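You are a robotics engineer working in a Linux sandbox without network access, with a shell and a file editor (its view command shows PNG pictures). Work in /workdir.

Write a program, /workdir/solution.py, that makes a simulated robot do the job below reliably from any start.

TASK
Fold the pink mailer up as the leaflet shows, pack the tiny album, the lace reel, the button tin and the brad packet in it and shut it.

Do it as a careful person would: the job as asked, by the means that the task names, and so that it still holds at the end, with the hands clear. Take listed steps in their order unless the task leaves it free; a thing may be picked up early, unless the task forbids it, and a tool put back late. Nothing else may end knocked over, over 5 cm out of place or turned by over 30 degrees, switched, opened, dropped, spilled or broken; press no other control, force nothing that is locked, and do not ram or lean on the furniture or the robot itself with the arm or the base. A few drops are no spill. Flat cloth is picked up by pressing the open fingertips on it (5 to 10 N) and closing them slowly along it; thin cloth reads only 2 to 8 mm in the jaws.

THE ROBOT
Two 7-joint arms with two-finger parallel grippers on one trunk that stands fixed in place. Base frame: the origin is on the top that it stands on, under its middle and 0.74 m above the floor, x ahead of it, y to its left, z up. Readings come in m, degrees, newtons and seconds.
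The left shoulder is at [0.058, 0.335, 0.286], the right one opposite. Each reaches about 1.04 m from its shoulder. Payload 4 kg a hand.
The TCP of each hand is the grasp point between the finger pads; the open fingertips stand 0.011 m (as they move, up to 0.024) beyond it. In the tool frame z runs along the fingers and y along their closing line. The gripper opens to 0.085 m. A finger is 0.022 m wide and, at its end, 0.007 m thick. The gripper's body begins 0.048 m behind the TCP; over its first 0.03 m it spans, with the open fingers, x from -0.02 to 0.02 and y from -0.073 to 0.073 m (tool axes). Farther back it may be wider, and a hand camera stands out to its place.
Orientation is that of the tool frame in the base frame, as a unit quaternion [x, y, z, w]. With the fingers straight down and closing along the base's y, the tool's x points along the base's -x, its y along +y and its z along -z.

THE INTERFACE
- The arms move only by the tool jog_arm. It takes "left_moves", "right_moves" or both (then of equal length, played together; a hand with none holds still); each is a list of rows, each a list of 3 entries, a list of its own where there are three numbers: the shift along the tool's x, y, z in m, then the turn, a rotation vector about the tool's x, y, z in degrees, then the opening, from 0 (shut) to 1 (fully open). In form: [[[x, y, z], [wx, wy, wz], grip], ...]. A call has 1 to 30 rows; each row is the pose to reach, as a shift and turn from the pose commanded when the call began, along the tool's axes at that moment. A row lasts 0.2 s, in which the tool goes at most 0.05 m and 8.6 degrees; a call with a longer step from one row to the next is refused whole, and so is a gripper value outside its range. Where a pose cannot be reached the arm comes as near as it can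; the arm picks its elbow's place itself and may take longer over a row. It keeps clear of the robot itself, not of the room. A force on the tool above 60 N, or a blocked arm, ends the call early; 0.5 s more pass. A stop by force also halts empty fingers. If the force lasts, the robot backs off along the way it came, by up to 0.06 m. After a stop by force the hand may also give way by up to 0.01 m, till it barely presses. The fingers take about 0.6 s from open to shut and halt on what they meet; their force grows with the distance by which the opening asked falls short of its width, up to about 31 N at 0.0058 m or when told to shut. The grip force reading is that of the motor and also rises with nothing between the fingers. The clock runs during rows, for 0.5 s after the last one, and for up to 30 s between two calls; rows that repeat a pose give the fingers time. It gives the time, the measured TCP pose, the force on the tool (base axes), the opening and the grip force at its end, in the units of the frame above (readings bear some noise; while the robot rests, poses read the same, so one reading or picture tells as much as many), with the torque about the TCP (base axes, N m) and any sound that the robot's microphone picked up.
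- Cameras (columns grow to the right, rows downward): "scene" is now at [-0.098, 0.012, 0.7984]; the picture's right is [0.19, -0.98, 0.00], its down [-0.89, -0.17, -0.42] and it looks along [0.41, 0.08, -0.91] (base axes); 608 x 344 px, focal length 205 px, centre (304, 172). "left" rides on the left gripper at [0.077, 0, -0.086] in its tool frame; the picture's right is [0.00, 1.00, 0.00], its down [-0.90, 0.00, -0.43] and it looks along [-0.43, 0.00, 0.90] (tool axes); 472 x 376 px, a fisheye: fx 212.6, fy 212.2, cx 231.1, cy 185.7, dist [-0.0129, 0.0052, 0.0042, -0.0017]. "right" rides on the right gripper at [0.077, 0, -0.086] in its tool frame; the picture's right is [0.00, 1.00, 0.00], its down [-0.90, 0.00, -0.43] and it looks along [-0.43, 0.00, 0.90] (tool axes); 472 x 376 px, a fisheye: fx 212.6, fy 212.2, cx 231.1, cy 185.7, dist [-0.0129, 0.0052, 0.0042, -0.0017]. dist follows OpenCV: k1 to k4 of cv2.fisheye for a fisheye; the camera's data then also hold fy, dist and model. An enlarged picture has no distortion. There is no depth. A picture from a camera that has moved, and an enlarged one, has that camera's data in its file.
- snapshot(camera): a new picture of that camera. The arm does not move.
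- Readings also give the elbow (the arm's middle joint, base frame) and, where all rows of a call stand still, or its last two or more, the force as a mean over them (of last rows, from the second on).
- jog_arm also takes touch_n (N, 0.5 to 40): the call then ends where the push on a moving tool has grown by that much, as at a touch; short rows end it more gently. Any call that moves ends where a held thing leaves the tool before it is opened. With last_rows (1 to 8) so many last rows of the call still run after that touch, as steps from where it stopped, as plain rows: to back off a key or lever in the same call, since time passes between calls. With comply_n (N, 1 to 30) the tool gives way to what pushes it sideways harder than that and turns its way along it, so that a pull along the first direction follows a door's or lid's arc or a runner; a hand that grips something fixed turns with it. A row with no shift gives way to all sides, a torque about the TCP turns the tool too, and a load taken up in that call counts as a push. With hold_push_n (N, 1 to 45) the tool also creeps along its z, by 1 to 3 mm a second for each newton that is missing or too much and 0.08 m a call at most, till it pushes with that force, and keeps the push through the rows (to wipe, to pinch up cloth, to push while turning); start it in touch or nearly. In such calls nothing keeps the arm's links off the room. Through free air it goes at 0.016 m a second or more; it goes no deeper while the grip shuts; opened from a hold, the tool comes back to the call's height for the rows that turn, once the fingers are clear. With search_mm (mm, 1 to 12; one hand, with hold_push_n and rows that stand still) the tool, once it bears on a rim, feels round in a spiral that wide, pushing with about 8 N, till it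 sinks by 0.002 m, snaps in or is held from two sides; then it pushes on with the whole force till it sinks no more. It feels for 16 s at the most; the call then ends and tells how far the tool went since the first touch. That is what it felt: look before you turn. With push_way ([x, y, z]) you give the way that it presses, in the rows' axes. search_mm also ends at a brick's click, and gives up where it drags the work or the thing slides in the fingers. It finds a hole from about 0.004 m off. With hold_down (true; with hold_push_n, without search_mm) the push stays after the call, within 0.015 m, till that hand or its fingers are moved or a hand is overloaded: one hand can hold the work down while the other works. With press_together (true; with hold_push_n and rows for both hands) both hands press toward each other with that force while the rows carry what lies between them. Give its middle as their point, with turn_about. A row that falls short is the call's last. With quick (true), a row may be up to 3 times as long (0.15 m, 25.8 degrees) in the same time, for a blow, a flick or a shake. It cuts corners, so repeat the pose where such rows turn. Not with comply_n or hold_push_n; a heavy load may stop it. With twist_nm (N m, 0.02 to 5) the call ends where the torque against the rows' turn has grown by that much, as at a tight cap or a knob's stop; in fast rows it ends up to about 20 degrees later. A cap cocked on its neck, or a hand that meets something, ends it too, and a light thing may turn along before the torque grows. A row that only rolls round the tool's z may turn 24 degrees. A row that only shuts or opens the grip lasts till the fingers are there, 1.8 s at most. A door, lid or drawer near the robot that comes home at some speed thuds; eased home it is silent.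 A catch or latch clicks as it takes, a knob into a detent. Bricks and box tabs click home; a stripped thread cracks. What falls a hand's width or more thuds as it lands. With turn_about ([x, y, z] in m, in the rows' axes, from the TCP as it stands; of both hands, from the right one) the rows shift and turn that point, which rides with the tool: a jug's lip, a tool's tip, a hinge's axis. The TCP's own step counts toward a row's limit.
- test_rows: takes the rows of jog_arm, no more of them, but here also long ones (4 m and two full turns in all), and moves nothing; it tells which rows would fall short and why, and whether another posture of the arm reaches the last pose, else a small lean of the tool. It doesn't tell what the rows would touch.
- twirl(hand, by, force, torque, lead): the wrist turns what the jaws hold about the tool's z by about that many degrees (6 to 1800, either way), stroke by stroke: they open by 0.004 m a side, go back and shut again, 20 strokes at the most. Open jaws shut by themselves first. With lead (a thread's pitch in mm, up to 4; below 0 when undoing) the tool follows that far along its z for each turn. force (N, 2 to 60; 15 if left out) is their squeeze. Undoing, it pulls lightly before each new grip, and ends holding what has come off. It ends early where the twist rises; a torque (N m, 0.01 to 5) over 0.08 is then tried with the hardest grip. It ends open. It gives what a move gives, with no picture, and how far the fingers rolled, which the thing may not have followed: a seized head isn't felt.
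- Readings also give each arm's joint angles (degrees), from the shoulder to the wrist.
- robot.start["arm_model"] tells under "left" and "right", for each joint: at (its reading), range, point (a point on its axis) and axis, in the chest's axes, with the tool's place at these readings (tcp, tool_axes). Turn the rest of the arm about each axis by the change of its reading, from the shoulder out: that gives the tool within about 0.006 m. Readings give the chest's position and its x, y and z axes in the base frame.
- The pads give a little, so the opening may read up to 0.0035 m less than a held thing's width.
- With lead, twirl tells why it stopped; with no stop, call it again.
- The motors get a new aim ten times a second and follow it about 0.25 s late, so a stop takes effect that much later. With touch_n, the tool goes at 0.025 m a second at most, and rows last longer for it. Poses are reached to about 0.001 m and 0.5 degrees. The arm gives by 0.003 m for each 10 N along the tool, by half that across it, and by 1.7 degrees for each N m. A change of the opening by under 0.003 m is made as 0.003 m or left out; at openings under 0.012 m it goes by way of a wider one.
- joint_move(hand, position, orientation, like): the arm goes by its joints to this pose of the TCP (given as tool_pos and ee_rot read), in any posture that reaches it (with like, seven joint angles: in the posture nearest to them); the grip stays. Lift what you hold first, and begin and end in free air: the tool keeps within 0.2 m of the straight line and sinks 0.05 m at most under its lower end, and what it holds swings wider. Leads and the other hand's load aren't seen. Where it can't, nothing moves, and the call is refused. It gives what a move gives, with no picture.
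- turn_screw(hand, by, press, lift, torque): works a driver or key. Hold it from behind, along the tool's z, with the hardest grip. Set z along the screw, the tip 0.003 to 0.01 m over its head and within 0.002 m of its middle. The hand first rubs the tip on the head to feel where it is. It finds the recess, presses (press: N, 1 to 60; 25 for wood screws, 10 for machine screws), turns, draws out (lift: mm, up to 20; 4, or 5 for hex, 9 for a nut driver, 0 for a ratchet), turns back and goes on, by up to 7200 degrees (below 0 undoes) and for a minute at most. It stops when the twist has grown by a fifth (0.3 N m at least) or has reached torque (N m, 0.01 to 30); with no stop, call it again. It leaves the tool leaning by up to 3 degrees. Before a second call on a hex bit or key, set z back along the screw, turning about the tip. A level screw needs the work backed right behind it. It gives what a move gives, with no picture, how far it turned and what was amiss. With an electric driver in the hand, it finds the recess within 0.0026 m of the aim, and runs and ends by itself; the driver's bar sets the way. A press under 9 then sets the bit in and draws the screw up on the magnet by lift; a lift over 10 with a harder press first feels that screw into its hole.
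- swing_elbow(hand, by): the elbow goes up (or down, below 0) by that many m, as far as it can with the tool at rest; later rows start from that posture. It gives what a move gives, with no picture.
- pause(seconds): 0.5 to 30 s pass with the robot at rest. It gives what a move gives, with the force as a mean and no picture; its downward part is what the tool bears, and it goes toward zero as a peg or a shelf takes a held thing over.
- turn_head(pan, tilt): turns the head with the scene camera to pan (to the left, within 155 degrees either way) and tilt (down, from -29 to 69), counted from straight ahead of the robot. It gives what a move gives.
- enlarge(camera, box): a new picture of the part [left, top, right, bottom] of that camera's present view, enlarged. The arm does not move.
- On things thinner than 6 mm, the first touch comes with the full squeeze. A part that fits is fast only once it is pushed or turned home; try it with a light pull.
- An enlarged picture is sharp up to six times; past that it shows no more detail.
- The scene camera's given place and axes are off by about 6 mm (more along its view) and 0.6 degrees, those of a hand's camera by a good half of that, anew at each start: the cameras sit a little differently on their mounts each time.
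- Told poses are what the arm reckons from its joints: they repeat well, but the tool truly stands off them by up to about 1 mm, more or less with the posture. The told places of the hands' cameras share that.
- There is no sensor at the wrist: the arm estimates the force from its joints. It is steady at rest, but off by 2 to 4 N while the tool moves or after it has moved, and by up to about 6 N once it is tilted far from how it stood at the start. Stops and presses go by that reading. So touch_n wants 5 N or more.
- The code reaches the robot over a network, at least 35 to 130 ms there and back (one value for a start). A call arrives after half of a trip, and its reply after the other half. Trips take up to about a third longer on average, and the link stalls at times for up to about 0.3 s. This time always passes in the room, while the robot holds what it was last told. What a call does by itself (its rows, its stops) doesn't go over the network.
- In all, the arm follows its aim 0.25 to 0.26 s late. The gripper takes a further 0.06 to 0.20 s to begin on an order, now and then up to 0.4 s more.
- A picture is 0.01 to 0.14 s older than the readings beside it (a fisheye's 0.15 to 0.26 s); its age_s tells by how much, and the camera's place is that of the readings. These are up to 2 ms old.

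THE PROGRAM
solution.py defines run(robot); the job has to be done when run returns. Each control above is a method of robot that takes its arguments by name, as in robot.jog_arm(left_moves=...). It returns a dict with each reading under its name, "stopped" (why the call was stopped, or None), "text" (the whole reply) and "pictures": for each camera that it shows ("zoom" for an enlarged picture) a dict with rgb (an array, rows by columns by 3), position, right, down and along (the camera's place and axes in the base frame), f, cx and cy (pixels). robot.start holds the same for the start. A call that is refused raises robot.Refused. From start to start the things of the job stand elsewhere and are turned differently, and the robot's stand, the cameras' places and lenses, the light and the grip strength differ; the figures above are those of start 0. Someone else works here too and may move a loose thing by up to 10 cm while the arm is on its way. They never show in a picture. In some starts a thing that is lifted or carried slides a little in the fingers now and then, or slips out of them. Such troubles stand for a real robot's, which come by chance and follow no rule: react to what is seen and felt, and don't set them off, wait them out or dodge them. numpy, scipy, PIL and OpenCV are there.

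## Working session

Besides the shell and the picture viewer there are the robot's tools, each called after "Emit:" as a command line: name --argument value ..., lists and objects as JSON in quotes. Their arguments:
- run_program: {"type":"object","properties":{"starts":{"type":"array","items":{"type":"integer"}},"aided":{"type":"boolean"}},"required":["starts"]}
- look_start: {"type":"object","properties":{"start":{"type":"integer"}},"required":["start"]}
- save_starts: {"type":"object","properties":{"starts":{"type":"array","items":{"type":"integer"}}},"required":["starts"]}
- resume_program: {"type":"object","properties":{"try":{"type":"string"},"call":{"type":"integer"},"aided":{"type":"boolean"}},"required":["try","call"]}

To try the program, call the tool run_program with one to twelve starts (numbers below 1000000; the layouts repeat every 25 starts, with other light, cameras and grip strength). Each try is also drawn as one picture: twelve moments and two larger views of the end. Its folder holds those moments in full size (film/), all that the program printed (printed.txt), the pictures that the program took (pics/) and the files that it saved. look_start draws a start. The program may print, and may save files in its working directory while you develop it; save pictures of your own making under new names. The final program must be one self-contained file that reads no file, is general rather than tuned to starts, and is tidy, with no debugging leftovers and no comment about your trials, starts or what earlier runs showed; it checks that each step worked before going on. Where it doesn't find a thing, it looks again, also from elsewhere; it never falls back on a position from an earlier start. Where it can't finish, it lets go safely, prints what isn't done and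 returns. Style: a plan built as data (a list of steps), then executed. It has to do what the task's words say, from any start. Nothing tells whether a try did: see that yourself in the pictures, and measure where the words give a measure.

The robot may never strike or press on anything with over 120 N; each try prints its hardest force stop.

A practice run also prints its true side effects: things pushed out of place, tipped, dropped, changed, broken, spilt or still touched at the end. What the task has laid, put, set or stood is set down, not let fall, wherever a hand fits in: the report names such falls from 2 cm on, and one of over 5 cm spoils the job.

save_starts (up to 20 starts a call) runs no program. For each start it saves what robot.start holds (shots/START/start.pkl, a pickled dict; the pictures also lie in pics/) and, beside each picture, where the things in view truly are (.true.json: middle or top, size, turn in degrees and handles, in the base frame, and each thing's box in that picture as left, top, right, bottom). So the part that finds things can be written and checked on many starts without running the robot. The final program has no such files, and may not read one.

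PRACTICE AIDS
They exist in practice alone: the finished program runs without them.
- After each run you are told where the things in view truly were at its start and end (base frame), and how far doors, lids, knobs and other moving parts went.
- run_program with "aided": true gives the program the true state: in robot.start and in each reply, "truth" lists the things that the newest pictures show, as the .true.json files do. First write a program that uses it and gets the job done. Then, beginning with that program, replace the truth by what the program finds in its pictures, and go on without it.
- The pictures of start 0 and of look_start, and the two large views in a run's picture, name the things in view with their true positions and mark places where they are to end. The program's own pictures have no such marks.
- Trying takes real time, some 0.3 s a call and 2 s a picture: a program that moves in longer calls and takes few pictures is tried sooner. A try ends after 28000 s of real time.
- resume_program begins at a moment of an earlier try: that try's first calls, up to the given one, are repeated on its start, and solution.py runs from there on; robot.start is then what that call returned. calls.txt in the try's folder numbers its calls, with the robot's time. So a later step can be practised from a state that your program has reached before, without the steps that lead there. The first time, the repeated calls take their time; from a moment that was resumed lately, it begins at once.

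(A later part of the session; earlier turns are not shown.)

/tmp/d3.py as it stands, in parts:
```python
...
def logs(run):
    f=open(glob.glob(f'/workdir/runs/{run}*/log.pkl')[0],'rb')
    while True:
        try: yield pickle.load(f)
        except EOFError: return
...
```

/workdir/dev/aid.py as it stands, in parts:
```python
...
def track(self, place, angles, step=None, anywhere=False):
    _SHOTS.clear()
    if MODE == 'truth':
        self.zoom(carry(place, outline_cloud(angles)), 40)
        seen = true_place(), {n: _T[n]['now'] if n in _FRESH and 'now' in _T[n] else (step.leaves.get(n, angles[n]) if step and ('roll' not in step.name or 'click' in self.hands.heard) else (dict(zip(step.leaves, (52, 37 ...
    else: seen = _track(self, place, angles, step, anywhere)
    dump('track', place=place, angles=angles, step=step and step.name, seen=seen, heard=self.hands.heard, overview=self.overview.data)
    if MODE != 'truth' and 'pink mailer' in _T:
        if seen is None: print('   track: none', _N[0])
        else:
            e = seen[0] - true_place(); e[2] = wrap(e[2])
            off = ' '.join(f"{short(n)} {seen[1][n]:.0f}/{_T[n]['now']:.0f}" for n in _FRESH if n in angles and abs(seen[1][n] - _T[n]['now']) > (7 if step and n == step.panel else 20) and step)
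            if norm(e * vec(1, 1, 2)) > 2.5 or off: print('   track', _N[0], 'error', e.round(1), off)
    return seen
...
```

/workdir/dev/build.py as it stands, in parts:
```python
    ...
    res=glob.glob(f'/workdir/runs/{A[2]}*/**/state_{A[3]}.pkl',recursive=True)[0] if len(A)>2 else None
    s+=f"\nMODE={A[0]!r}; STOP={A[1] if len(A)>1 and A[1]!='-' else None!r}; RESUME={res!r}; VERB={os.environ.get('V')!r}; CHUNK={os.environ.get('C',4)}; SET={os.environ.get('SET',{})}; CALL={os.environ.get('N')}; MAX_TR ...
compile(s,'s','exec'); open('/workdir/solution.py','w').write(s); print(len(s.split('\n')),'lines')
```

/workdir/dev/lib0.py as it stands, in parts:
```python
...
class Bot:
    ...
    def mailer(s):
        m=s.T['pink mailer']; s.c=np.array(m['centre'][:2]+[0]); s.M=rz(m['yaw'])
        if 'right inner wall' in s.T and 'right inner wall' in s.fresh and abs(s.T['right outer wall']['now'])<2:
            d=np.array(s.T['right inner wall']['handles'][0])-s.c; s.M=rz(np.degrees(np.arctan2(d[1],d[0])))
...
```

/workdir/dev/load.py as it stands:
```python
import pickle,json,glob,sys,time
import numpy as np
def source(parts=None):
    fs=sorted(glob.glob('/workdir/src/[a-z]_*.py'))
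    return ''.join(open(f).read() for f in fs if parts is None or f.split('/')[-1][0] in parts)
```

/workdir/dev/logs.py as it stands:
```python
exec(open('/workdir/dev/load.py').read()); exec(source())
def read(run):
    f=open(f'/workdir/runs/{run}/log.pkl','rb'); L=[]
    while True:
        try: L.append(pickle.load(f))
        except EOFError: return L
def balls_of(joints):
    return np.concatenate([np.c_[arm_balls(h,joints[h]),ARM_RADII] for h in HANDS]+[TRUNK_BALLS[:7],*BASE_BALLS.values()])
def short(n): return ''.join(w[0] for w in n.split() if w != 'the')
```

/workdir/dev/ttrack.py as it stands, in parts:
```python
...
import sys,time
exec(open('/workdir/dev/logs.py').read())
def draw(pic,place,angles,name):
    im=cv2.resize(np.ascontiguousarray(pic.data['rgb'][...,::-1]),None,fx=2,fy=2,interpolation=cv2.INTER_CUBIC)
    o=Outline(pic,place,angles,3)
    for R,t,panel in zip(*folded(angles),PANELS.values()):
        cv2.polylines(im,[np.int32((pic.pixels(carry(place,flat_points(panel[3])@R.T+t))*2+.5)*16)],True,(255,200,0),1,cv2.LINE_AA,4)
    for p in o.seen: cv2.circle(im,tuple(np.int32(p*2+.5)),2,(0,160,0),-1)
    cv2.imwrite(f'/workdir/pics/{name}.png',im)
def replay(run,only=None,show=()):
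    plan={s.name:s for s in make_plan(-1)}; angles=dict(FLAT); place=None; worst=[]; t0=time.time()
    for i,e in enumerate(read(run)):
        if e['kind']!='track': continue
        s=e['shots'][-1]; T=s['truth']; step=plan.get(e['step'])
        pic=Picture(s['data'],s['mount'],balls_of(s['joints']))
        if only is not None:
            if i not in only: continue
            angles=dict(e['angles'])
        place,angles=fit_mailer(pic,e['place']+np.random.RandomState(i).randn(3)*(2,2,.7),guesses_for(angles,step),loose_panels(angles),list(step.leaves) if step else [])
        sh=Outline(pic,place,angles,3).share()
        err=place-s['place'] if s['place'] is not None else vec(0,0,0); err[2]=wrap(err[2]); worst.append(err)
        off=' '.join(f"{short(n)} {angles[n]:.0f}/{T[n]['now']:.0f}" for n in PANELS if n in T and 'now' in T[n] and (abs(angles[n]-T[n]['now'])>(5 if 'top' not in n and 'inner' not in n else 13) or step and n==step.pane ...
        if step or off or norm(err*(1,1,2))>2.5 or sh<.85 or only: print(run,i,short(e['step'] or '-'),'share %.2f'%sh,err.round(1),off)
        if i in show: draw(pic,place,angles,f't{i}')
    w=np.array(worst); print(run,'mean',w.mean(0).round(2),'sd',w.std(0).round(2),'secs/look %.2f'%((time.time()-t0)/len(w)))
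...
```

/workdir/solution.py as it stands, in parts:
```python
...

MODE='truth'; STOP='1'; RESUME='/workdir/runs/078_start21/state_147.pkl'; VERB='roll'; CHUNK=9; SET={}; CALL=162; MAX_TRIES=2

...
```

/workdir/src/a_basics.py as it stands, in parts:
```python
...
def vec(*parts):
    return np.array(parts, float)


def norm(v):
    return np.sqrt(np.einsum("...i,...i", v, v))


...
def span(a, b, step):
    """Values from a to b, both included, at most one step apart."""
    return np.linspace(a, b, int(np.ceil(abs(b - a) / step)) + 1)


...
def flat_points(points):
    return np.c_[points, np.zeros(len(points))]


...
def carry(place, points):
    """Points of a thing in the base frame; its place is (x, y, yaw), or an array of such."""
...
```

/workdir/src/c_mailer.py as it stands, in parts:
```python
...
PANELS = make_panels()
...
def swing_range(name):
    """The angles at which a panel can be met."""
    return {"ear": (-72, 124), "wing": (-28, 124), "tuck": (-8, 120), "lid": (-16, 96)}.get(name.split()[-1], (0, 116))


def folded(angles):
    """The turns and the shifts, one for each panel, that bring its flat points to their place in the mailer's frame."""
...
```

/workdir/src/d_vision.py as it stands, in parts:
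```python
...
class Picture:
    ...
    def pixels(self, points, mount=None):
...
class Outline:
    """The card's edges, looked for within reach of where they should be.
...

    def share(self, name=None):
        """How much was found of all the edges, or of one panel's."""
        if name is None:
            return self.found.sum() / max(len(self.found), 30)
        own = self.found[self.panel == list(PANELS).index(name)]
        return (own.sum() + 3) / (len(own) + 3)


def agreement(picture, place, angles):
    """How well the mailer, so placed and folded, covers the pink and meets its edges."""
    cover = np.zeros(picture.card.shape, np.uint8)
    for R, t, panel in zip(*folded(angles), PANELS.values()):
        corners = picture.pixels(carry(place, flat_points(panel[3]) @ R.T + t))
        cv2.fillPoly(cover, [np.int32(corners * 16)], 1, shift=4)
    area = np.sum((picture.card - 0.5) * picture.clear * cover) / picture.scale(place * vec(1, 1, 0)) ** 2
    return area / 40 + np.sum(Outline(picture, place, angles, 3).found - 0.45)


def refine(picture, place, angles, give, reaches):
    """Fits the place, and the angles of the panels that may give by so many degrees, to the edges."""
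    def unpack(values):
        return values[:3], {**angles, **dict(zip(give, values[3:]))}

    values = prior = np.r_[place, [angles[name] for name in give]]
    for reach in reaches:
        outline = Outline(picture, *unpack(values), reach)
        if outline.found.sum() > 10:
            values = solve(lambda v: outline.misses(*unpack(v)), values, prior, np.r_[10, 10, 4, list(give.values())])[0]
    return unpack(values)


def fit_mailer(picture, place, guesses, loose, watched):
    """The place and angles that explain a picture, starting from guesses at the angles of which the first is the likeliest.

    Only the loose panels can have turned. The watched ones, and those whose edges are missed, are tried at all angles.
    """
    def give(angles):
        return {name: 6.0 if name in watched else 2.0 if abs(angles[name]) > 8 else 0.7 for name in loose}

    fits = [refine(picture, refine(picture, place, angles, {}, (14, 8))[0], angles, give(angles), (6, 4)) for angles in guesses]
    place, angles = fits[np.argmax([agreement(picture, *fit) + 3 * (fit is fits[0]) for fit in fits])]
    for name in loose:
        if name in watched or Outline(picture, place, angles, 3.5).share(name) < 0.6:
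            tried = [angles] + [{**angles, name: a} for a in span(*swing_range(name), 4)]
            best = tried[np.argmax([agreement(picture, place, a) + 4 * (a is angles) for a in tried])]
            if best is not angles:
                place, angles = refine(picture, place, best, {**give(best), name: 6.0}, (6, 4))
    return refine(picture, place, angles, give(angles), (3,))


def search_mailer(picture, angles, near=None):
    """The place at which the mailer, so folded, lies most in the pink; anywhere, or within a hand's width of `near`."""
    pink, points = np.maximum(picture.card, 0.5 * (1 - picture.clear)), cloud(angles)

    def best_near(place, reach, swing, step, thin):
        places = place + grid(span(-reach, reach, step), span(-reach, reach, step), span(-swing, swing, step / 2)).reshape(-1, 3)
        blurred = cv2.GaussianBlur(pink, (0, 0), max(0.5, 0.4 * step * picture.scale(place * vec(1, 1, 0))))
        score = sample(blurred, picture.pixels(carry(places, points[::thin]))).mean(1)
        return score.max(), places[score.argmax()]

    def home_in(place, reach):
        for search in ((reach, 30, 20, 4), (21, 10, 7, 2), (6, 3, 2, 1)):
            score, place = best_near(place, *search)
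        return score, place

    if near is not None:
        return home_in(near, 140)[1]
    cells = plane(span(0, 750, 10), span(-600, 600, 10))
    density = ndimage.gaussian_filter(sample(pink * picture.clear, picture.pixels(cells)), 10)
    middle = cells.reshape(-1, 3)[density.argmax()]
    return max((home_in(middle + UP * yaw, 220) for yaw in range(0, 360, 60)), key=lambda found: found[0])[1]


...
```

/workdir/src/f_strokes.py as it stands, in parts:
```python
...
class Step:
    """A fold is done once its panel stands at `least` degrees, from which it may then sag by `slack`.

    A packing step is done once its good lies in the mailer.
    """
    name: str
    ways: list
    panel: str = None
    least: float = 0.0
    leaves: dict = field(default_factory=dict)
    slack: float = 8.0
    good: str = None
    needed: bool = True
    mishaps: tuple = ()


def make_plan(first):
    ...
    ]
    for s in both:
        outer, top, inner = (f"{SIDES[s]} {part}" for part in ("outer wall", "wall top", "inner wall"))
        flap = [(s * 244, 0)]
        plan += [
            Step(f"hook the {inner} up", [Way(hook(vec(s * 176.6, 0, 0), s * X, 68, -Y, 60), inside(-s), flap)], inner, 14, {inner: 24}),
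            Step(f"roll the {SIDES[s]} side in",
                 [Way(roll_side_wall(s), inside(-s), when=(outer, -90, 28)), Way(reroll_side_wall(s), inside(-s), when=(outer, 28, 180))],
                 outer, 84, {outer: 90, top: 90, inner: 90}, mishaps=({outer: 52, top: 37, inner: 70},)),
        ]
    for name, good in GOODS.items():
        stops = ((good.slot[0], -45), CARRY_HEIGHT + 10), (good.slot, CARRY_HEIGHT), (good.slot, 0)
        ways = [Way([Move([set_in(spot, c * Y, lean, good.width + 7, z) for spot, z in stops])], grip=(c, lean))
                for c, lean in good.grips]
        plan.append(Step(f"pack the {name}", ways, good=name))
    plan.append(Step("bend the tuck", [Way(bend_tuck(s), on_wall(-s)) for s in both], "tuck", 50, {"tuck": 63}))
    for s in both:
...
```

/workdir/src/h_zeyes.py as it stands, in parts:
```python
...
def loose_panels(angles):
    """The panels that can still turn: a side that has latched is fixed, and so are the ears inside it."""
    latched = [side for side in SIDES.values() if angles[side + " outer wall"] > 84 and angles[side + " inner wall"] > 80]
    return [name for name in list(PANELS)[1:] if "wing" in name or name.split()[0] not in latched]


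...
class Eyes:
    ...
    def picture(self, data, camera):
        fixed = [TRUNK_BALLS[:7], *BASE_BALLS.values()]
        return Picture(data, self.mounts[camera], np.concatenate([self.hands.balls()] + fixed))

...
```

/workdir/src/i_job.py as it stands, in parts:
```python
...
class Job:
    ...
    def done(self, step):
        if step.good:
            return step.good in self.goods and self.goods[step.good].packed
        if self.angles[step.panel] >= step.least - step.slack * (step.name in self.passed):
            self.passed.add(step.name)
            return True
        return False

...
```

View /workdir/pics/s.png

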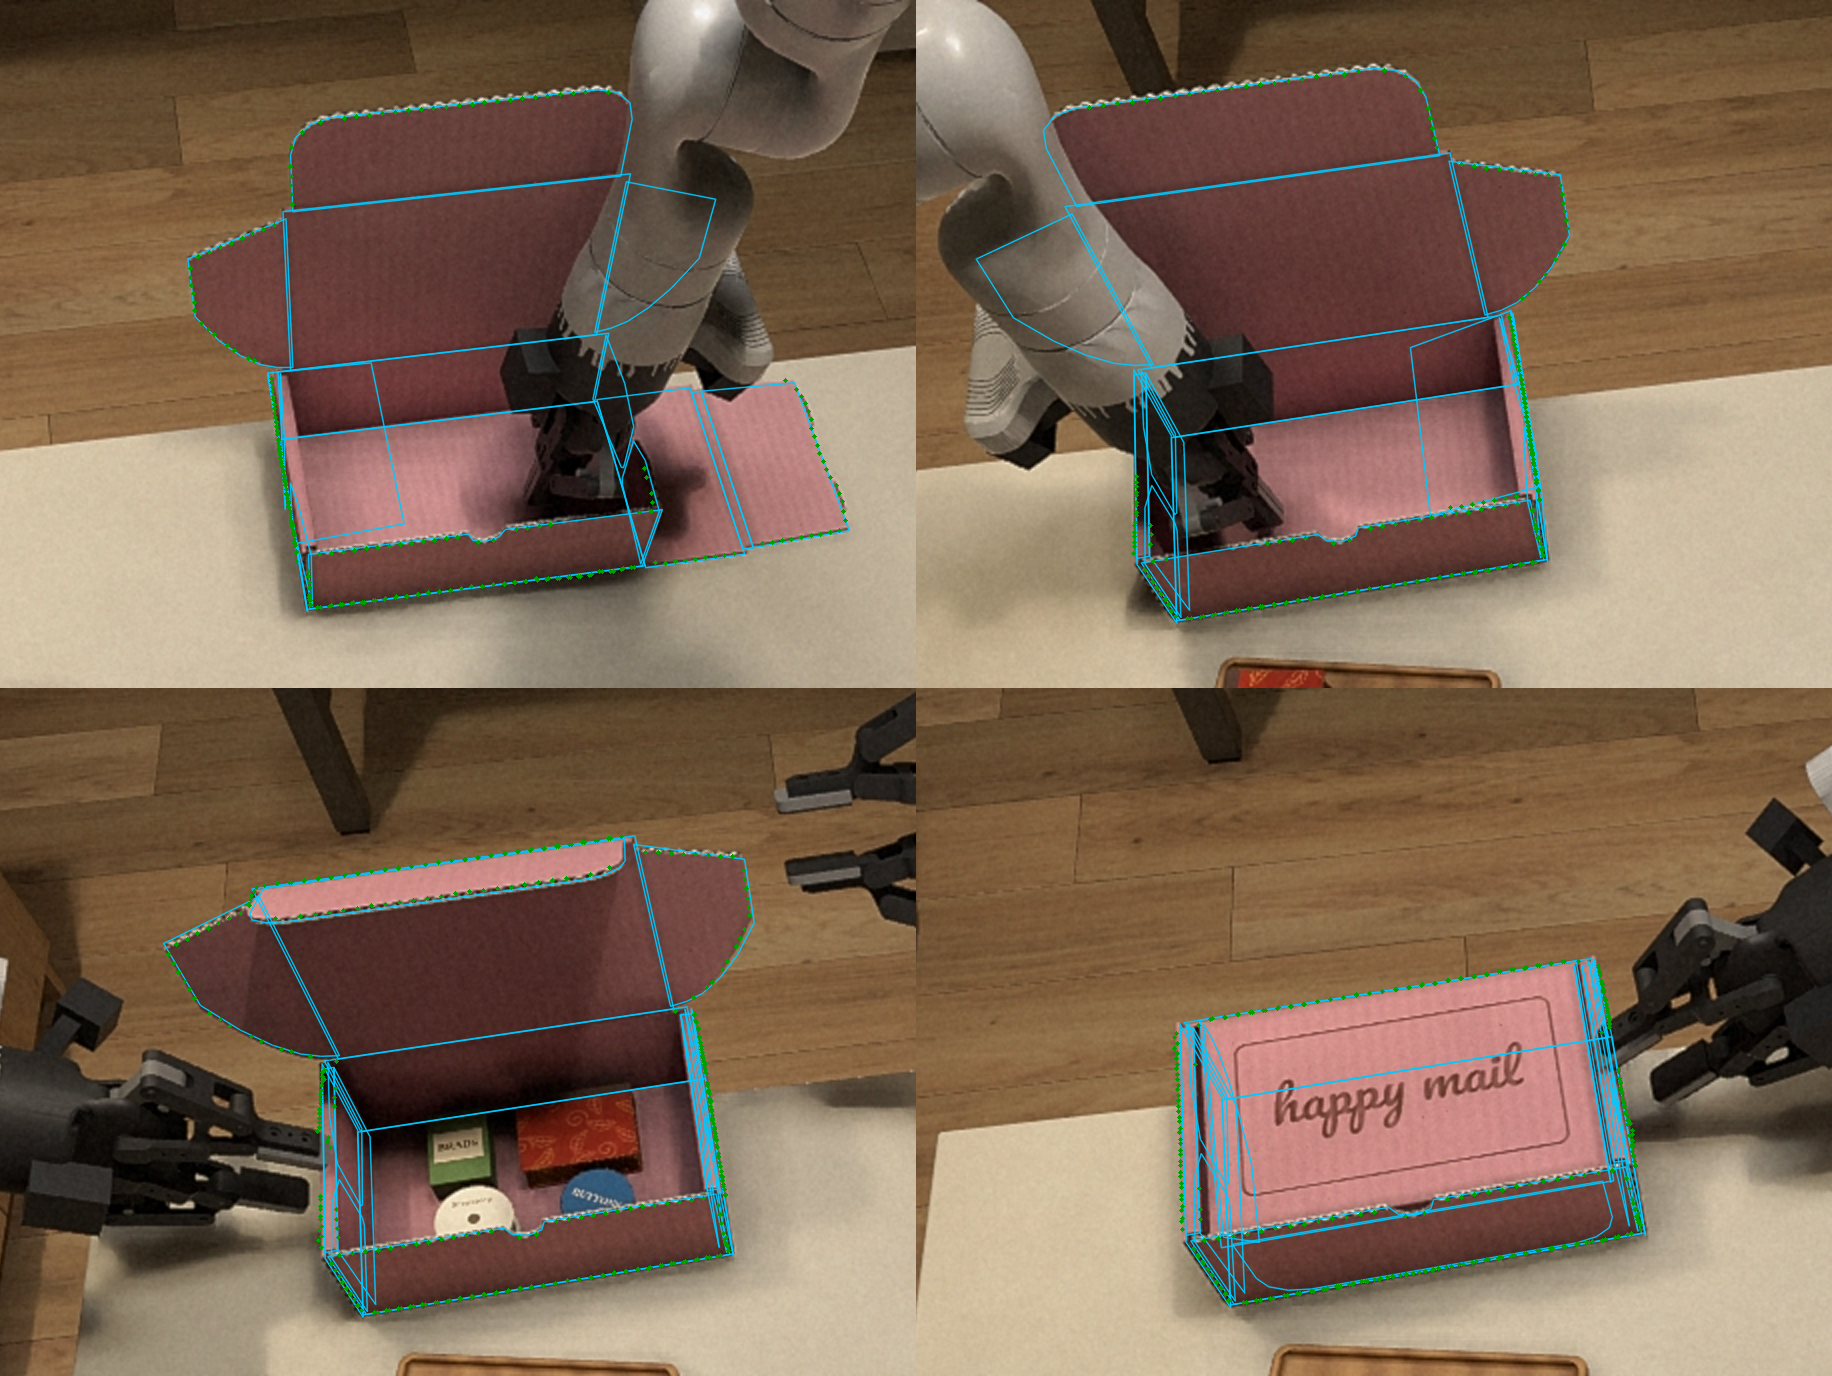

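```bash
cd /workdir; python3 - <<'E'
p='/workdir/src/d_vision.py'; s=open(p).read()
a=s.index('def agreement'); b=s.index('def refine')
s=s[:a]+'''def agreement(picture, place, angles):
    """How well the mailer, so placed and folded, covers the pink and meets its edges; an edge counts only once."""
    cover, edges = np.zeros((2,) + picture.card.shape, np.uint8)
    scale, outline = picture.scale(place * vec(1, 1, 0)), Outline(picture, place, angles, 3)
    for R, t, panel in zip(*folded(angles), PANELS.values()):
        corners = picture.pixels(carry(place, flat_points(panel[3]) @ R.T + t))
        cv2.fillPoly(cover, [np.int32(corners * 16)], 1, shift=4)
    for pixel in np.int32(outline.seen * 16).tolist():
        cv2.circle(edges, pixel, int(64 * scale), 1, -1, shift=4)
    area = np.sum((picture.card - 0.5) * picture.clear * cover) / 40 + edges.sum() / 90
    return area / scale ** 2 - 0.45 * np.sum(~outline.found)


'''+s[b:]
s=s.replace('''        return values[:3], {**angles, **dict(zip(give, values[3:]))}
''','''        return values[:3], {**angles, **{name: np.clip(a, *swing_range(name)) for name, a in zip(give, values[3:])}}
''')
s=s.replace('''        if name in watched or Outline(''','''        if "top" not in name and (name in watched or Outline(''').replace(".share(name) < 0.6:",".share(name) < 0.6):")
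open(p,'w').write(s)
p='/workdir/src/c_mailer.py'; s=open(p).read()
s=s.replace('''"lid": (-16, 96)}.get(name.split()[-1], (0, 116))''','''"lid": (-16, 92)}.get(name.split()[-1], (-2, 114))''')
open(p,'w').write(s)
E
python3 dev/ttrack.py 078_start20,078_start13,078_start1,078_start21,077_start3 2>&1 | cut -c1-160 | sed 's/078_start//'
```

```text
20 4 hfwu share 1.00 [0.8 0.3 0.1] fw 55/56
20 7 ffw share 0.95 [0.8 0.4 0. ] fw 93/92
20 12 lbw share 1.00 [1.  1.2 0. ] bw 43/41
20 15 fbw share 0.99 [2.1 0.9 0.3] 
20 18 flbei share 0.94 [ 1.4  0.5 -0.2] lbe 88/85
20 19 flfei share 1.00 [ 0.6  1.4 -0.2] lfe 86/87
20 22 frbei share 0.99 [ 1.2  0.9 -0.1] rbe 86/86
20 23 frfei share 0.99 [0.6 1.2 0.2] rfe 89/87
20 26 hliwu share 0.92 [ 0.3  0.8 -0. ] liw 20/23
20 27 rlsi share 0.93 [ 0.1  0.8 -0.1] 
20 30 hriwu share 0.95 [ 0.   1.5 -0. ] riw 22/23
20 35 rrsi share 0.96 [1.1 0.7 0.4] riw -0/94
20 37 - share 0.94 [0.1 0.5 0.4] rbe 84/90 rwt 98/85 riw -0/94
20 45 - share 0.94 [0.3 0.5 0.3] rbe 84/90 riw -1/94
20 54 bt share 0.97 [1.  1.1 0.4] rw -1/-7
20 55 - share 0.94 [ 0.9  0.7 -0.2] rwt 98/85 riw -1/94 rw -1/-7
20 56 - share 0.94 [0.9 0.9 0.1] rbe 85/90 rwt 98/85 riw -1/95 rw -1/-7
20 57 flwi share 0.95 [0.9 0.7 0. ] lw 91/93 rbe 85/90 rwt 98/85 riw -1/95 rw -1/-7
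20 58 - share 0.96 [ 0.9  0.5 -0.2] rbe 84/90 rwt 98/85 riw -1/95 rw -1/-7
20 59 - share 0.96 [ 1.   0.4 -0.2] riw -1/95 rw -1/-7
20 60 frwi share 0.94 [ 1.   1.6 -0.2] rwt 98/84 riw -1/95 rw 94/93
20 61 - share 0.94 [ 1.   1.5 -0.2] rwt 99/84 riw -1/95
20 62 - share 0.92 [ 1.   1.6 -0.1] rbe 84/90 rwt 99/84 riw -1/95
20 63 sl share 0.93 [ 0.6  0.5 -0.2] l 92/91 rbe 85/90 rwt 99/84 riw -1/95
20 mean [0.76 0.81 0.07] sd [0.47 0.39 0.22] secs/look 0.17
13 4 hfwu share 1.00 [-1.  -1.2 -0.2] fw 52/53
13 5 ffw share 1.00 [-1.1 -1.1 -0.4] fw 92/92
13 10 lbw share 1.00 [-1.  -1.   0.3] bw 42/40
13 13 fbw share 0.99 [-0.3 -1.7 -0. ] 
13 16 flbei share 0.96 [-1.1 -1.5  0. ] lbe 86/86
13 17 flfei share 1.00 [-1.6 -0.8 -0.1] lfe 87/86
13 20 frbei share 0.99 [-0.8 -1.6 -0.2] rbe 87/86
13 25 frfei share 1.00 [-1.4 -2.1 -0.1] rfe 87/88
13 28 hliwu share 1.00 [-2.1 -1.5 -0.2] liw 19/21
13 29 rlsi share 0.85 [-1.3 -1.6 -0.1] bw 82/88
13 31 - share 0.96 [-1.7 -1.  -0.1] bw 82/88
13 32 hriwu share 0.98 [-0.8 -1.7 -0.4] riw 22/20
13 33 rrsi share 0.98 [-1.9 -1.5 -0.6] 
13 35 - share 0.87 [-1.6 -1.8 -0.3] rfe 84/90
13 36 - share 0.93 [-1.3 -1.8 -0.1] rfe 84/90
13 39 - share 0.84 [-1.6 -2.   0.3] 
13 40 - share 0.94 [-1.2 -1.6 -0. ] rfe 84/90
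13 43 - share 0.88 [-1.5 -1.8 -0.1] rfe 84/90
13 44 - share 0.94 [-1.2 -1.5  0. ] rfe 84/90
13 48 - share 0.93 [-1.3 -1.5 -0. ] rfe 84/90
13 50 - share 0.94 [-1.2 -1.6 -0. ] rfe 84/90
13 51 - share 0.93 [-1.3 -1.6  0. ] rfe 84/90
13 52 bt share 0.93 [-0.6 -1.3 -0.3] lw 2/-6 rfe 84/90
13 53 flwi share 0.95 [-0.8 -2.2  0.1] rfe 84/90
13 54 - share 0.94 [-0.5 -1.6  0. ] rfe 84/90
13 55 - share 0.97 [-1.1 -2.9  0.1] lbe 85/90
13 56 frwi share 0.97 [-0.9 -2.  -0. ] lbe 85/90 rw 14/13
13 57 frwi share 0.96 [-1.1 -2.1  0.4] lbe 85/90 rfe 84/90 rw 7/6
13 mean [-1.11 -1.57 -0.05] sd [0.5  0.41 0.19] secs/look 0.18
1 4 hfwu share 1.00 [-0.1 -1.2  0.1] fw 51/54
1 7 ffw share 0.99 [-0.2 -1.5 -0. ] fw 93/94
1 12 lbw share 0.98 [ 0.2 -2.   0. ] bw 41/40
1 15 fbw share 0.97 [ 0.9 -1.8 -0.1] 
1 18 flbei share 0.96 [ 0.3 -2.4 -0.2] lbe 85/86
1 19 flfei share 0.97 [-0.4 -2.3  0. ] lfe 86/86
1 22 frbei share 1.00 [-0.1 -2.   0.2] rbe 86/85
1 27 frfei share 1.00 [-0.5 -2.4  0. ] 
1 30 hliwu share 0.98 [-0.8 -2.3 -0.2] liw 22/24
1 35 rlsi share 0.97 [-0.2 -1.9  0. ] 
1 36 rlsi share 0.99 [ 0.3 -1.9 -0.4] 
1 mean [-0.22 -1.93 -0.  ] sd [0.51 0.41 0.13] secs/look 0.19
21 4 hfwu share 1.00 [-0.9 -0.5  0.2] fw 56/57
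21 5 ffw share 0.98 [-0.8 -0.8  0.3] fw 94/93
21 10 lbw share 1.00 [-1.7  0.5  0.2] bw 42/40
21 13 fbw share 0.99 [-1.1  1.   0.5] 
21 16 flbei share 0.91 [-1.4  0.1  0.3] lbe 85/85
21 17 flfei share 1.00 [-1.7  1.1  0.1] lfe 87/87
21 20 frbei share 0.98 [-1.4  0.7  0.2] rbe 86/85
21 25 frfei share 0.99 [-1.3  0.2  0.2] rfe 89/87
21 28 hliwu share 0.97 [-1.7  0.   0.1] liw 19/22
21 29 rlsi share 0.99 [-0.9  0.4  0.2] 
21 30 rlsi share 0.99 [-1.6  0.8  0.1] 
21 mean [-1.36  0.16  0.25] sd [0.34 0.5  0.15] secs/look 0.22
077_start3 4 hfwu share 1.00 [-1.1  0.5  0.3] fw 7/6
077_start3 5 hfwu share 1.00 [-1.   0.5  0.3] fw 52/53
077_start3 8 ffw share 0.95 [-0.8  0.3  0.3] fw 93/93
077_start3 13 lbw share 1.00 [-0.6  0.9 -0. ] bw 42/39 lw -0/20
077_start3 18 fbw share 0.99 [ 0.8  0.8 -0.1] 
077_start3 21 flbei share 0.80 [-0.6  1.5 -0.1] bw 79/66 lbe 86/88
077_start3 22 flfei share 0.81 [-1.1  1.7  0.2] bw 79/66 lfe 89/89 lw -28/56
077_start3 23 - share 0.91 [-0.8  1.3  0.2] bw 75/66 t 49/-1 lw 42/56
077_start3 24 - share 0.92 [-0.8  0.7  0. ] bw 73/66 lw 43/56
077_start3 25 frbei share 0.99 [-0.6  1.2  0.2] rbe 85/86 rw 7/0
077_start3 26 frfei share 0.99 [-0.8  1.1  0.2] rfe 91/90 rw 7/0
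077_start3 27 - share 0.98 [-0.8  0.3  0.2] t 7/-1 rw 7/0
077_start3 28 - share 0.98 [-0.9  0.3  0.2] rw 7/0
077_start3 29 hliwu share 0.99 [-1.1  0.  -0.1] liw 20/23
077_start3 30 rlsi share 0.75 [ -1.4 -10.6   0.7] lbe 87/102 low 63/86 lwt 35/8 liw 70/97 rfe 91/82
077_start3 mean [-0.66  0.37  0.23] sd [0.5  2.11 0.2 ] secs/look 0.28
```

```bash
cd /workdir; python3 - <<'E'
p='/workdir/src/d_vision.py'; s=open(p).read()
a=s.index('def fit_mailer'); b=s.index('def search_mailer')
s=s[:a]+'''def fit_mailer(picture, place, guesses, loose, watched):
    """The place and angles that explain a picture, starting from guesses at the angles of which the first is the likeliest.

    Only the loose panels can have turned. The watched ones, and those whose edges are missed, are tried at all angles.
    """
    def give(angles):
        return {name: 6.0 if name in watched else 3.0 if abs(angles[name]) > 8 else 0.7 for name in loose}

    fits = [refine(picture, place, angles, give(angles), (14, 8, 5, 4)) for angles in guesses]
    place, angles = fits[np.argmax([agreement(picture, *fit) + 3 * (fit is fits[0]) for fit in fits])]
    for name in loose:
        if "top" not in name and (name in watched or Outline(picture, place, angles, 3.5).share(name) < 0.7):
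            tried = [angles] + [{**angles, name: a} for a in span(*swing_range(name), 4)]
            best = tried[np.argmax([agreement(picture, place, a) + 5 * (a is angles) for a in tried])]
            if best is not angles:
                place, angles = refine(picture, place, best, {**give(best), name: 6.0}, (6, 4))
    return refine(picture, place, angles, give(angles), (3,))


'''+s[b:]
a=s.index('    def share('); b=s.index('def agreement')
s=s[:a]+'''    def share(self, name="floor"):
        """How much was found of the edges of a panel and of all that hang on it."""
        family = [name]
        for other, panel in PANELS.items():
            family += [other] * (panel[0] in family)
        own = self.found[np.isin(list(PANELS), family)[self.panel]]
        return (own.sum() + 3) / (len(own) + 3)


'''+s[b:]
open(p,'w').write(s)
p='/workdir/src/h_zeyes.py'; s=open(p).read()
s=s.replace('''angles[side + " inner wall"] > 80]''','''angles[side + " wall top"] > 65]''')
open(p,'w').write(s)
p='/workdir/src/f_strokes.py'; s=open(p).read()
s=s.replace('''    """A fold is done once its panel stands at `least` degrees, from which it may then sag by `slack`.

    A packing step is done once its good lies in the mailer.
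    """
    name: str
    ways: list
    panel: str = None
    least: float = 0.0
''','''    """A fold is done once its panels stand at their `least` angles, from which they may then sag by `slack`.

    `leaves` are the angles that it should leave, and `mishaps` others that it may.
    A packing step is done once its good lies in the mailer.
    """
    name: str
    ways: list
    least: dict = field(default_factory=dict)
''')
import re
s=re.sub(r'("front wall"|"back wall"|"tuck"|"lid"|\bear|\binner|\bwing), (\d+), \{',r'{\1: \2}, {',s)
s=s.replace('''outer, 84, {outer: 90, top: 90, inner: 90}, mishaps=({outer: 52, top: 37, inner: 70},)),''','''{outer: 84, top: 65}, {outer: 90, top: 90, inner: 90},
                 mishaps=({outer: 52, top: 37, inner: 70}, {outer: 86, top: 8, inner: 95})),''')
s=s.replace('{"lid": 86}, {"lid": 91','{"lid": 86, "tuck": 78}, {"lid": 91')
open(p,'w').write(s)
p='/workdir/src/i_job.py'; s=open(p).read()
s=s.replace('''        if self.angles[step.panel] >= step.least - step.slack * (step.name in self.passed):''','''        if all(self.angles[panel] >= least - step.slack * (step.name in self.passed) for panel, least in step.least.items()):''')
open(p,'w').write(s)
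p='/workdir/dev/ttrack.py'; s=open(p).read()
s=s.replace("list(step.leaves) if step else []","list(step.least) if step else []").replace("n==step.panel","n in step.least")
s=s.replace("(5 if 'top' not in n and 'inner' not in n else 13)","(7.5 if 'top' not in n and 'inner' not in n else 13)").replace("if step or off or norm(err*(1,1,2))>2.5","if (step and ALL) or off or norm(err*(1,1,2))>3.2").replace("or step and n in step.least","or ALL and step and n in step.least").replace("def draw","import os; ALL=os.environ.get('ALL')\ndef draw")
open(p,'w').write(s)
p='/workdir/dev/aid.py'; s=open(p).read()
s=s.replace("n == step.panel","n in step.least").replace("self.angles[step.panel]","self.angles[list(step.least)[0]]")
open(p,'w').write(s)
E
grep -n "step.panel\|\.least" src/* dev/fake.py | cut -c1-150; sed -n '/^    plan = \[/,$p' src/f_strokes.py | grep -n "{" | cut -c1-150; python3 dev/ttrack.py 078_start20,078_start13,078_start1,078_start21,077_start3,077_start20,075_start20 2>&1 | cut -c1-160 | sed 's/078_start//'
```

```text
src/i_job.py:39:        if all(self.angles[panel] >= least - step.slack * (step.name in self.passed) for panel, least in step.least.items()):
4:             {"front wall": 36}, {"front wall": 52}),
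7:             {"front wall": 82}, {"front wall": 92, **ears("front", -40)}, 25),
9:             [Way(push_back_wall(s, -18, 100, 0, 15), inside(-s, 30, -10), [], beyond_edge(s)) for s in both], {"back wall": 28}, {"back wall": 42})
13:             {"back wall": 82}, {"back wall": 90, "lid": -3, **ears("back", -12)}, 25),
17:            ear = f"{SIDES[s]} {wall} ear"
18:            plan.append(Step(f"fold the {ear} in", [Way(fold_ear(s, w), inside(-s))], {ear: 62}, {ear: 88}))
21:             {"front wall": 86}, {"front wall": 90}, needed=False),
24:        outer, top, inner = (f"{SIDES[s]} {part}" for part in ("outer wall", "wall top", "inner wall"))
27:            Step(f"hook the {inner} up", [Way(hook(vec(s * 176.6, 0, 0), s * X, 68, -Y, 60), inside(-s), flap)], {inner: 14}, {inner: 24}),
28:            Step(f"roll the {SIDES[s]} side in",
30:                 {outer: 84, top: 65}, {outer: 90, top: 90, inner: 90},
31:                 mishaps=({outer: 52, top: 37, inner: 70}, {outer: 86, top: 8, inner: 95})),
37:        plan.append(Step(f"pack the {name}", ways, good=name))
38:    plan.append(Step("bend the tuck", [Way(bend_tuck(s), on_wall(-s)) for s in both], {"tuck": 50}, {"tuck": 63}))
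40:        wing = f"{SIDES[s]} wing"
42:        plan.append(Step(f"fold the {wing} in", ways, {wing: 83}, {wing: 91}))
43:    plan.append(Step("shut the lid", [Way(shut_lid(s), on_wall(-s)) for s in both], {"lid": 86, "tuck": 78}, {"lid": 91, "tuck": 90}))
20 mean [0.82 0.84 0.06] sd [0.53 0.43 0.23] secs/look 0.26
13 30 - share 0.94 [-2.  -1.1  0.4] lwt 8/78
13 31 - share 0.98 [-1.8 -1.   0. ] lwt 8/78
13 32 hriwu share 0.98 [-1.2 -1.5 -0.1] lwt 8/78
13 33 rrsi share 0.99 [-1.6 -1.7 -0.2] lwt 8/78
13 35 - share 0.88 [-1.9 -1.6  0. ] lwt 8/78
13 36 - share 0.94 [-1.4 -1.5  0.1] lwt 8/78
13 39 - share 0.88 [-1.9 -1.6 -0.1] lwt 8/78
13 40 - share 0.94 [-1.2 -1.5  0. ] lwt 8/78
13 44 - share 0.95 [-1.2 -1.4  0. ] lwt 8/78
13 47 - share 0.91 [-2.  -1.6 -0.1] lwt 8/78
13 48 - share 0.95 [-1.3 -1.4  0. ] lwt 8/78
13 54 - share 0.97 [-0.3 -1.9  0. ] lwt 8/78
13 55 - share 0.97 [-0.8 -3.   0.1] lbe 124/90 lwt 8/78
13 56 frwi share 0.97 [-0.7 -1.9 -0.1] lbe 124/90 lwt 8/78 lw 2/92 rw 0/13
13 57 frwi share 0.94 [-0.6 -2.1  0.3] lbe 124/90 lwt 8/79 lw 2/92 rw -3/6
13 mean [-1.08 -1.56 -0.03] sd [0.56 0.42 0.15] secs/look 0.30
1 mean [-0.22 -1.88  0.  ] sd [0.5  0.37 0.12] secs/look 0.31
21 mean [-1.32  0.17  0.25] sd [0.35 0.51 0.16] secs/look 0.37
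077_start3 13 lbw share 1.00 [-0.6  1.  -0.1] lw -0/20
077_start3 30 rlsi share 0.76 [-1.4 -8.5  0.7] lbe 87/102 low 65/86 lwt 33/8 liw 70/97 rfe 91/82
077_start3 mean [-0.55  0.35  0.23] sd [0.54 1.7  0.2 ] secs/look 0.43
077_start20 12 lbw share 0.99 [ 1.1  0.8 -0.2] lw -0/20
077_start20 13 - share 1.00 [ 1.9 -0.3 -0.2] lw -0/20
077_start20 14 - share 1.00 [ 2.1 -0.2 -0.2] lw 0/20
077_start20 15 fbw share 0.95 [2.3 0.8 0.2] lw 0/20
077_start20 16 - share 0.96 [1.3 0.2 0. ] lw 0/20
077_start20 27 rlsi share 1.00 [ 0.8 -1.   0.1] lwt 29/8 liw 69/99 rfe 92/76
077_start20 28 rlsi share 0.66 [ 3.8 28.6 -0.4] lfe 86/70 rfe 92/76
077_start20 29 rlsi share 0.97 [-0.1 -0.4  0. ] rfe 90/76
077_start20 30 rlsi share 0.92 [ 1.6  2.7 -0.5] rfe 89/76
077_start20 mean [ 1.05  1.28 -0.04] sd [0.76 5.2  0.18] secs/look 0.58
075_start20 14 lbw share 1.00 [ 1.2  0.4 -0.2] lw 0/20
075_start20 15 - share 0.99 [ 1.6 -0.2  0.1] lw 0/20
075_start20 16 - share 1.00 [ 1.9 -0.4  0.1] lw 0/20
075_start20 17 fbw share 0.94 [2.2 0.5 0.4] lw 1/20
075_start20 18 - share 0.97 [1.4 0.  0. ] lw 1/20
075_start20 19 - share 0.97 [ 1.1  0.2 -0. ] lw 1/20
075_start20 21 flfei share 0.95 [ 0.5  1.2 -0.1] lbe 85/69 lw 1/19
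075_start20 22 flbei share 0.95 [-0.4  0.5 -0.2] lw 1/19
075_start20 23 - share 0.94 [-0.2  0.2  0. ] lw 1/19
075_start20 24 - share 0.97 [-0.3  0.3  0.1] lw 1/19
075_start20 26 frfei share 0.98 [-0.2  0.4 -0. ] lw 1/19
075_start20 27 frfei share 0.21 [-31.3  -7.8 -28.8] fw 114/92 bw 114/78 lw 1/18 rfe 88/5 rbe 6/85
075_start20 28 frfei share 0.62 [ 41.6 -49.4  -0.1] fw 114/92 bw 68/76 lbe -0/87 rfe 6/20 rbe 6/85 row 108/0
075_start20 29 frfei share 0.91 [0.8 0.9 0.1] fw 114/88 rfe -5/90 rbe 6/76 rw 23/0
075_start20 30 - share 0.92 [-1.3  0.3 -0.5] rfe -5/90 rbe 6/76
075_start20 31 - share 0.86 [0.1 0.9 0.1] rfe -5/90 rbe 6/76
075_start20 32 - share 0.92 [0.6 0.1 0.1] rfe -5/90
075_start20 33 - share 0.92 [ 0.6 -0.1  0.1] rfe -4/90
075_start20 34 fbw share 0.94 [-0.2  1.2 -0.2] fw 62/89 bw 98/90 rfe 3/89
075_start20 35 - share 0.96 [-0.8  1.4 -0.1] fw 62/89 l -0/10 rfe 3/89
075_start20 36 - share 0.97 [-0.6  1.8 -0.1] fw 62/89 l -0/10 rfe 4/89
075_start20 37 hliwu share 0.97 [-0.5  1.6 -0.2] fw 62/89 l -0/10 rfe 4/89
075_start20 38 - share 0.98 [-1.   1.3 -0.2] fw 61/89 l 0/10 rfe 4/89
075_start20 39 - share 0.97 [-0.4  0.4  0. ] l 1/10
075_start20 40 - share 0.99 [-0.2  0.5  0.1] l 1/10
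075_start20 41 - share 1.00 [-0.4  0.3  0.3] l 1/10
075_start20 42 rlsi share 0.98 [ 0.4  1.2 -0.3] l 1/9
075_start20 45 fbw share 0.89 [-0.3  0.9  0.1] fw 62/89
075_start20 46 - share 0.66 [-12.2  49.4  -0.2] low 110/42 rfe 4/89 rbe -2/76 rw 25/0
075_start20 47 - share 0.86 [-0.8  1.   0.1] rfe 4/89 rbe -2/76 rw 25/0
075_start20 48 - share 0.87 [-0.9  0.8  0.1] lfe 23/89 rbe -2/76 rw 25/0
075_start20 49 - share 0.90 [-0.3  0.7  0.1] lfe 22/89 rw -11/0
075_start20 50 - share 0.88 [-0.1  0.8  0. ] lfe 22/89 lbe 20/87 rw -11/0
075_start20 51 rlsi share 0.92 [ 0.1 -0.2  0. ] lfe 3/89 lbe 20/88 rw -11/0
075_start20 52 - share 0.98 [-0.1 -0.2 -0.1] lwt 50/14 liw 114/76
075_start20 53 - share 0.98 [-0.2 -0.2 -0.1] lwt 51/14 liw 114/76
075_start20 54 hriwu share 0.98 [ 0.1 -0.  -0.1] lwt 53/14 liw 114/76 rw -8/0
075_start20 55 - share 0.98 [-0.1  0.1  0.1] rw -8/0
075_start20 56 - share 0.98 [-0.   0.5 -0. ] rw -8/0
075_start20 57 rlsi share 0.95 [ 0.3  1.  -0.3] rw -8/0
075_start20 58 - share 0.94 [ 0.2  1.4 -0.3] lwt 33/13 liw 114/74
075_start20 59 - share 0.96 [ 0.1  1.3 -0.3] lwt 33/13 liw 114/74
075_start20 60 rrsi share 0.95 [ 1.   0.4 -0.1] lwt 35/13 liw 114/74
075_start20 61 - share 0.95 [ 0.9 -0.5  0. ] rbe 76/85
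075_start20 62 - share 0.96 [ 1.  -0.4  0.1] rbe 76/85
075_start20 63 rlsi share 0.94 [0.9 0.5 0. ] rbe 76/85
075_start20 64 - share 0.93 [ 0.8  0.4 -0.1] lwt 34/13 liw 114/73
075_start20 65 - share 0.95 [ 1.   0.5 -0. ] lwt 35/13 liw 114/73
075_start20 66 rrsi share 0.96 [ 1.2 -2.5 -0.2] lwt 42/12 liw 114/73
075_start20 mean [ 0.27  0.31 -0.44] sd [6.68 8.75 3.54] secs/look 0.50
```

```bash
cd /workdir; cat > /tmp/v.py <<'E'
import sys
exec(open('/workdir/dev/logs.py').read())
ims=[]
for spec in sys.argv[1:]:
    run,i=spec.split(':'); e=read(run)[int(i)]; s=e['shots'][-1]
    ims.append(np.ascontiguousarray(s['data']['rgb'][...,::-1])); cv2.putText(ims[-1],spec,(5,15),0,.5,(0,255,255))
while len(ims)%3: ims.append(ims[0]*0)
cv2.imwrite('/workdir/pics/s.png',np.vstack([np.hstack(ims[k:k+3]) for k in range(0,len(ims),3)]))
E
python3 /tmp/v.py 078_start13:29 078_start13:56 077_start3:30 077_start20:27 077_start20:28 075_start20:52 075_start20:27 075_start20:29 075_start20:34
```

```text
(no output)
```

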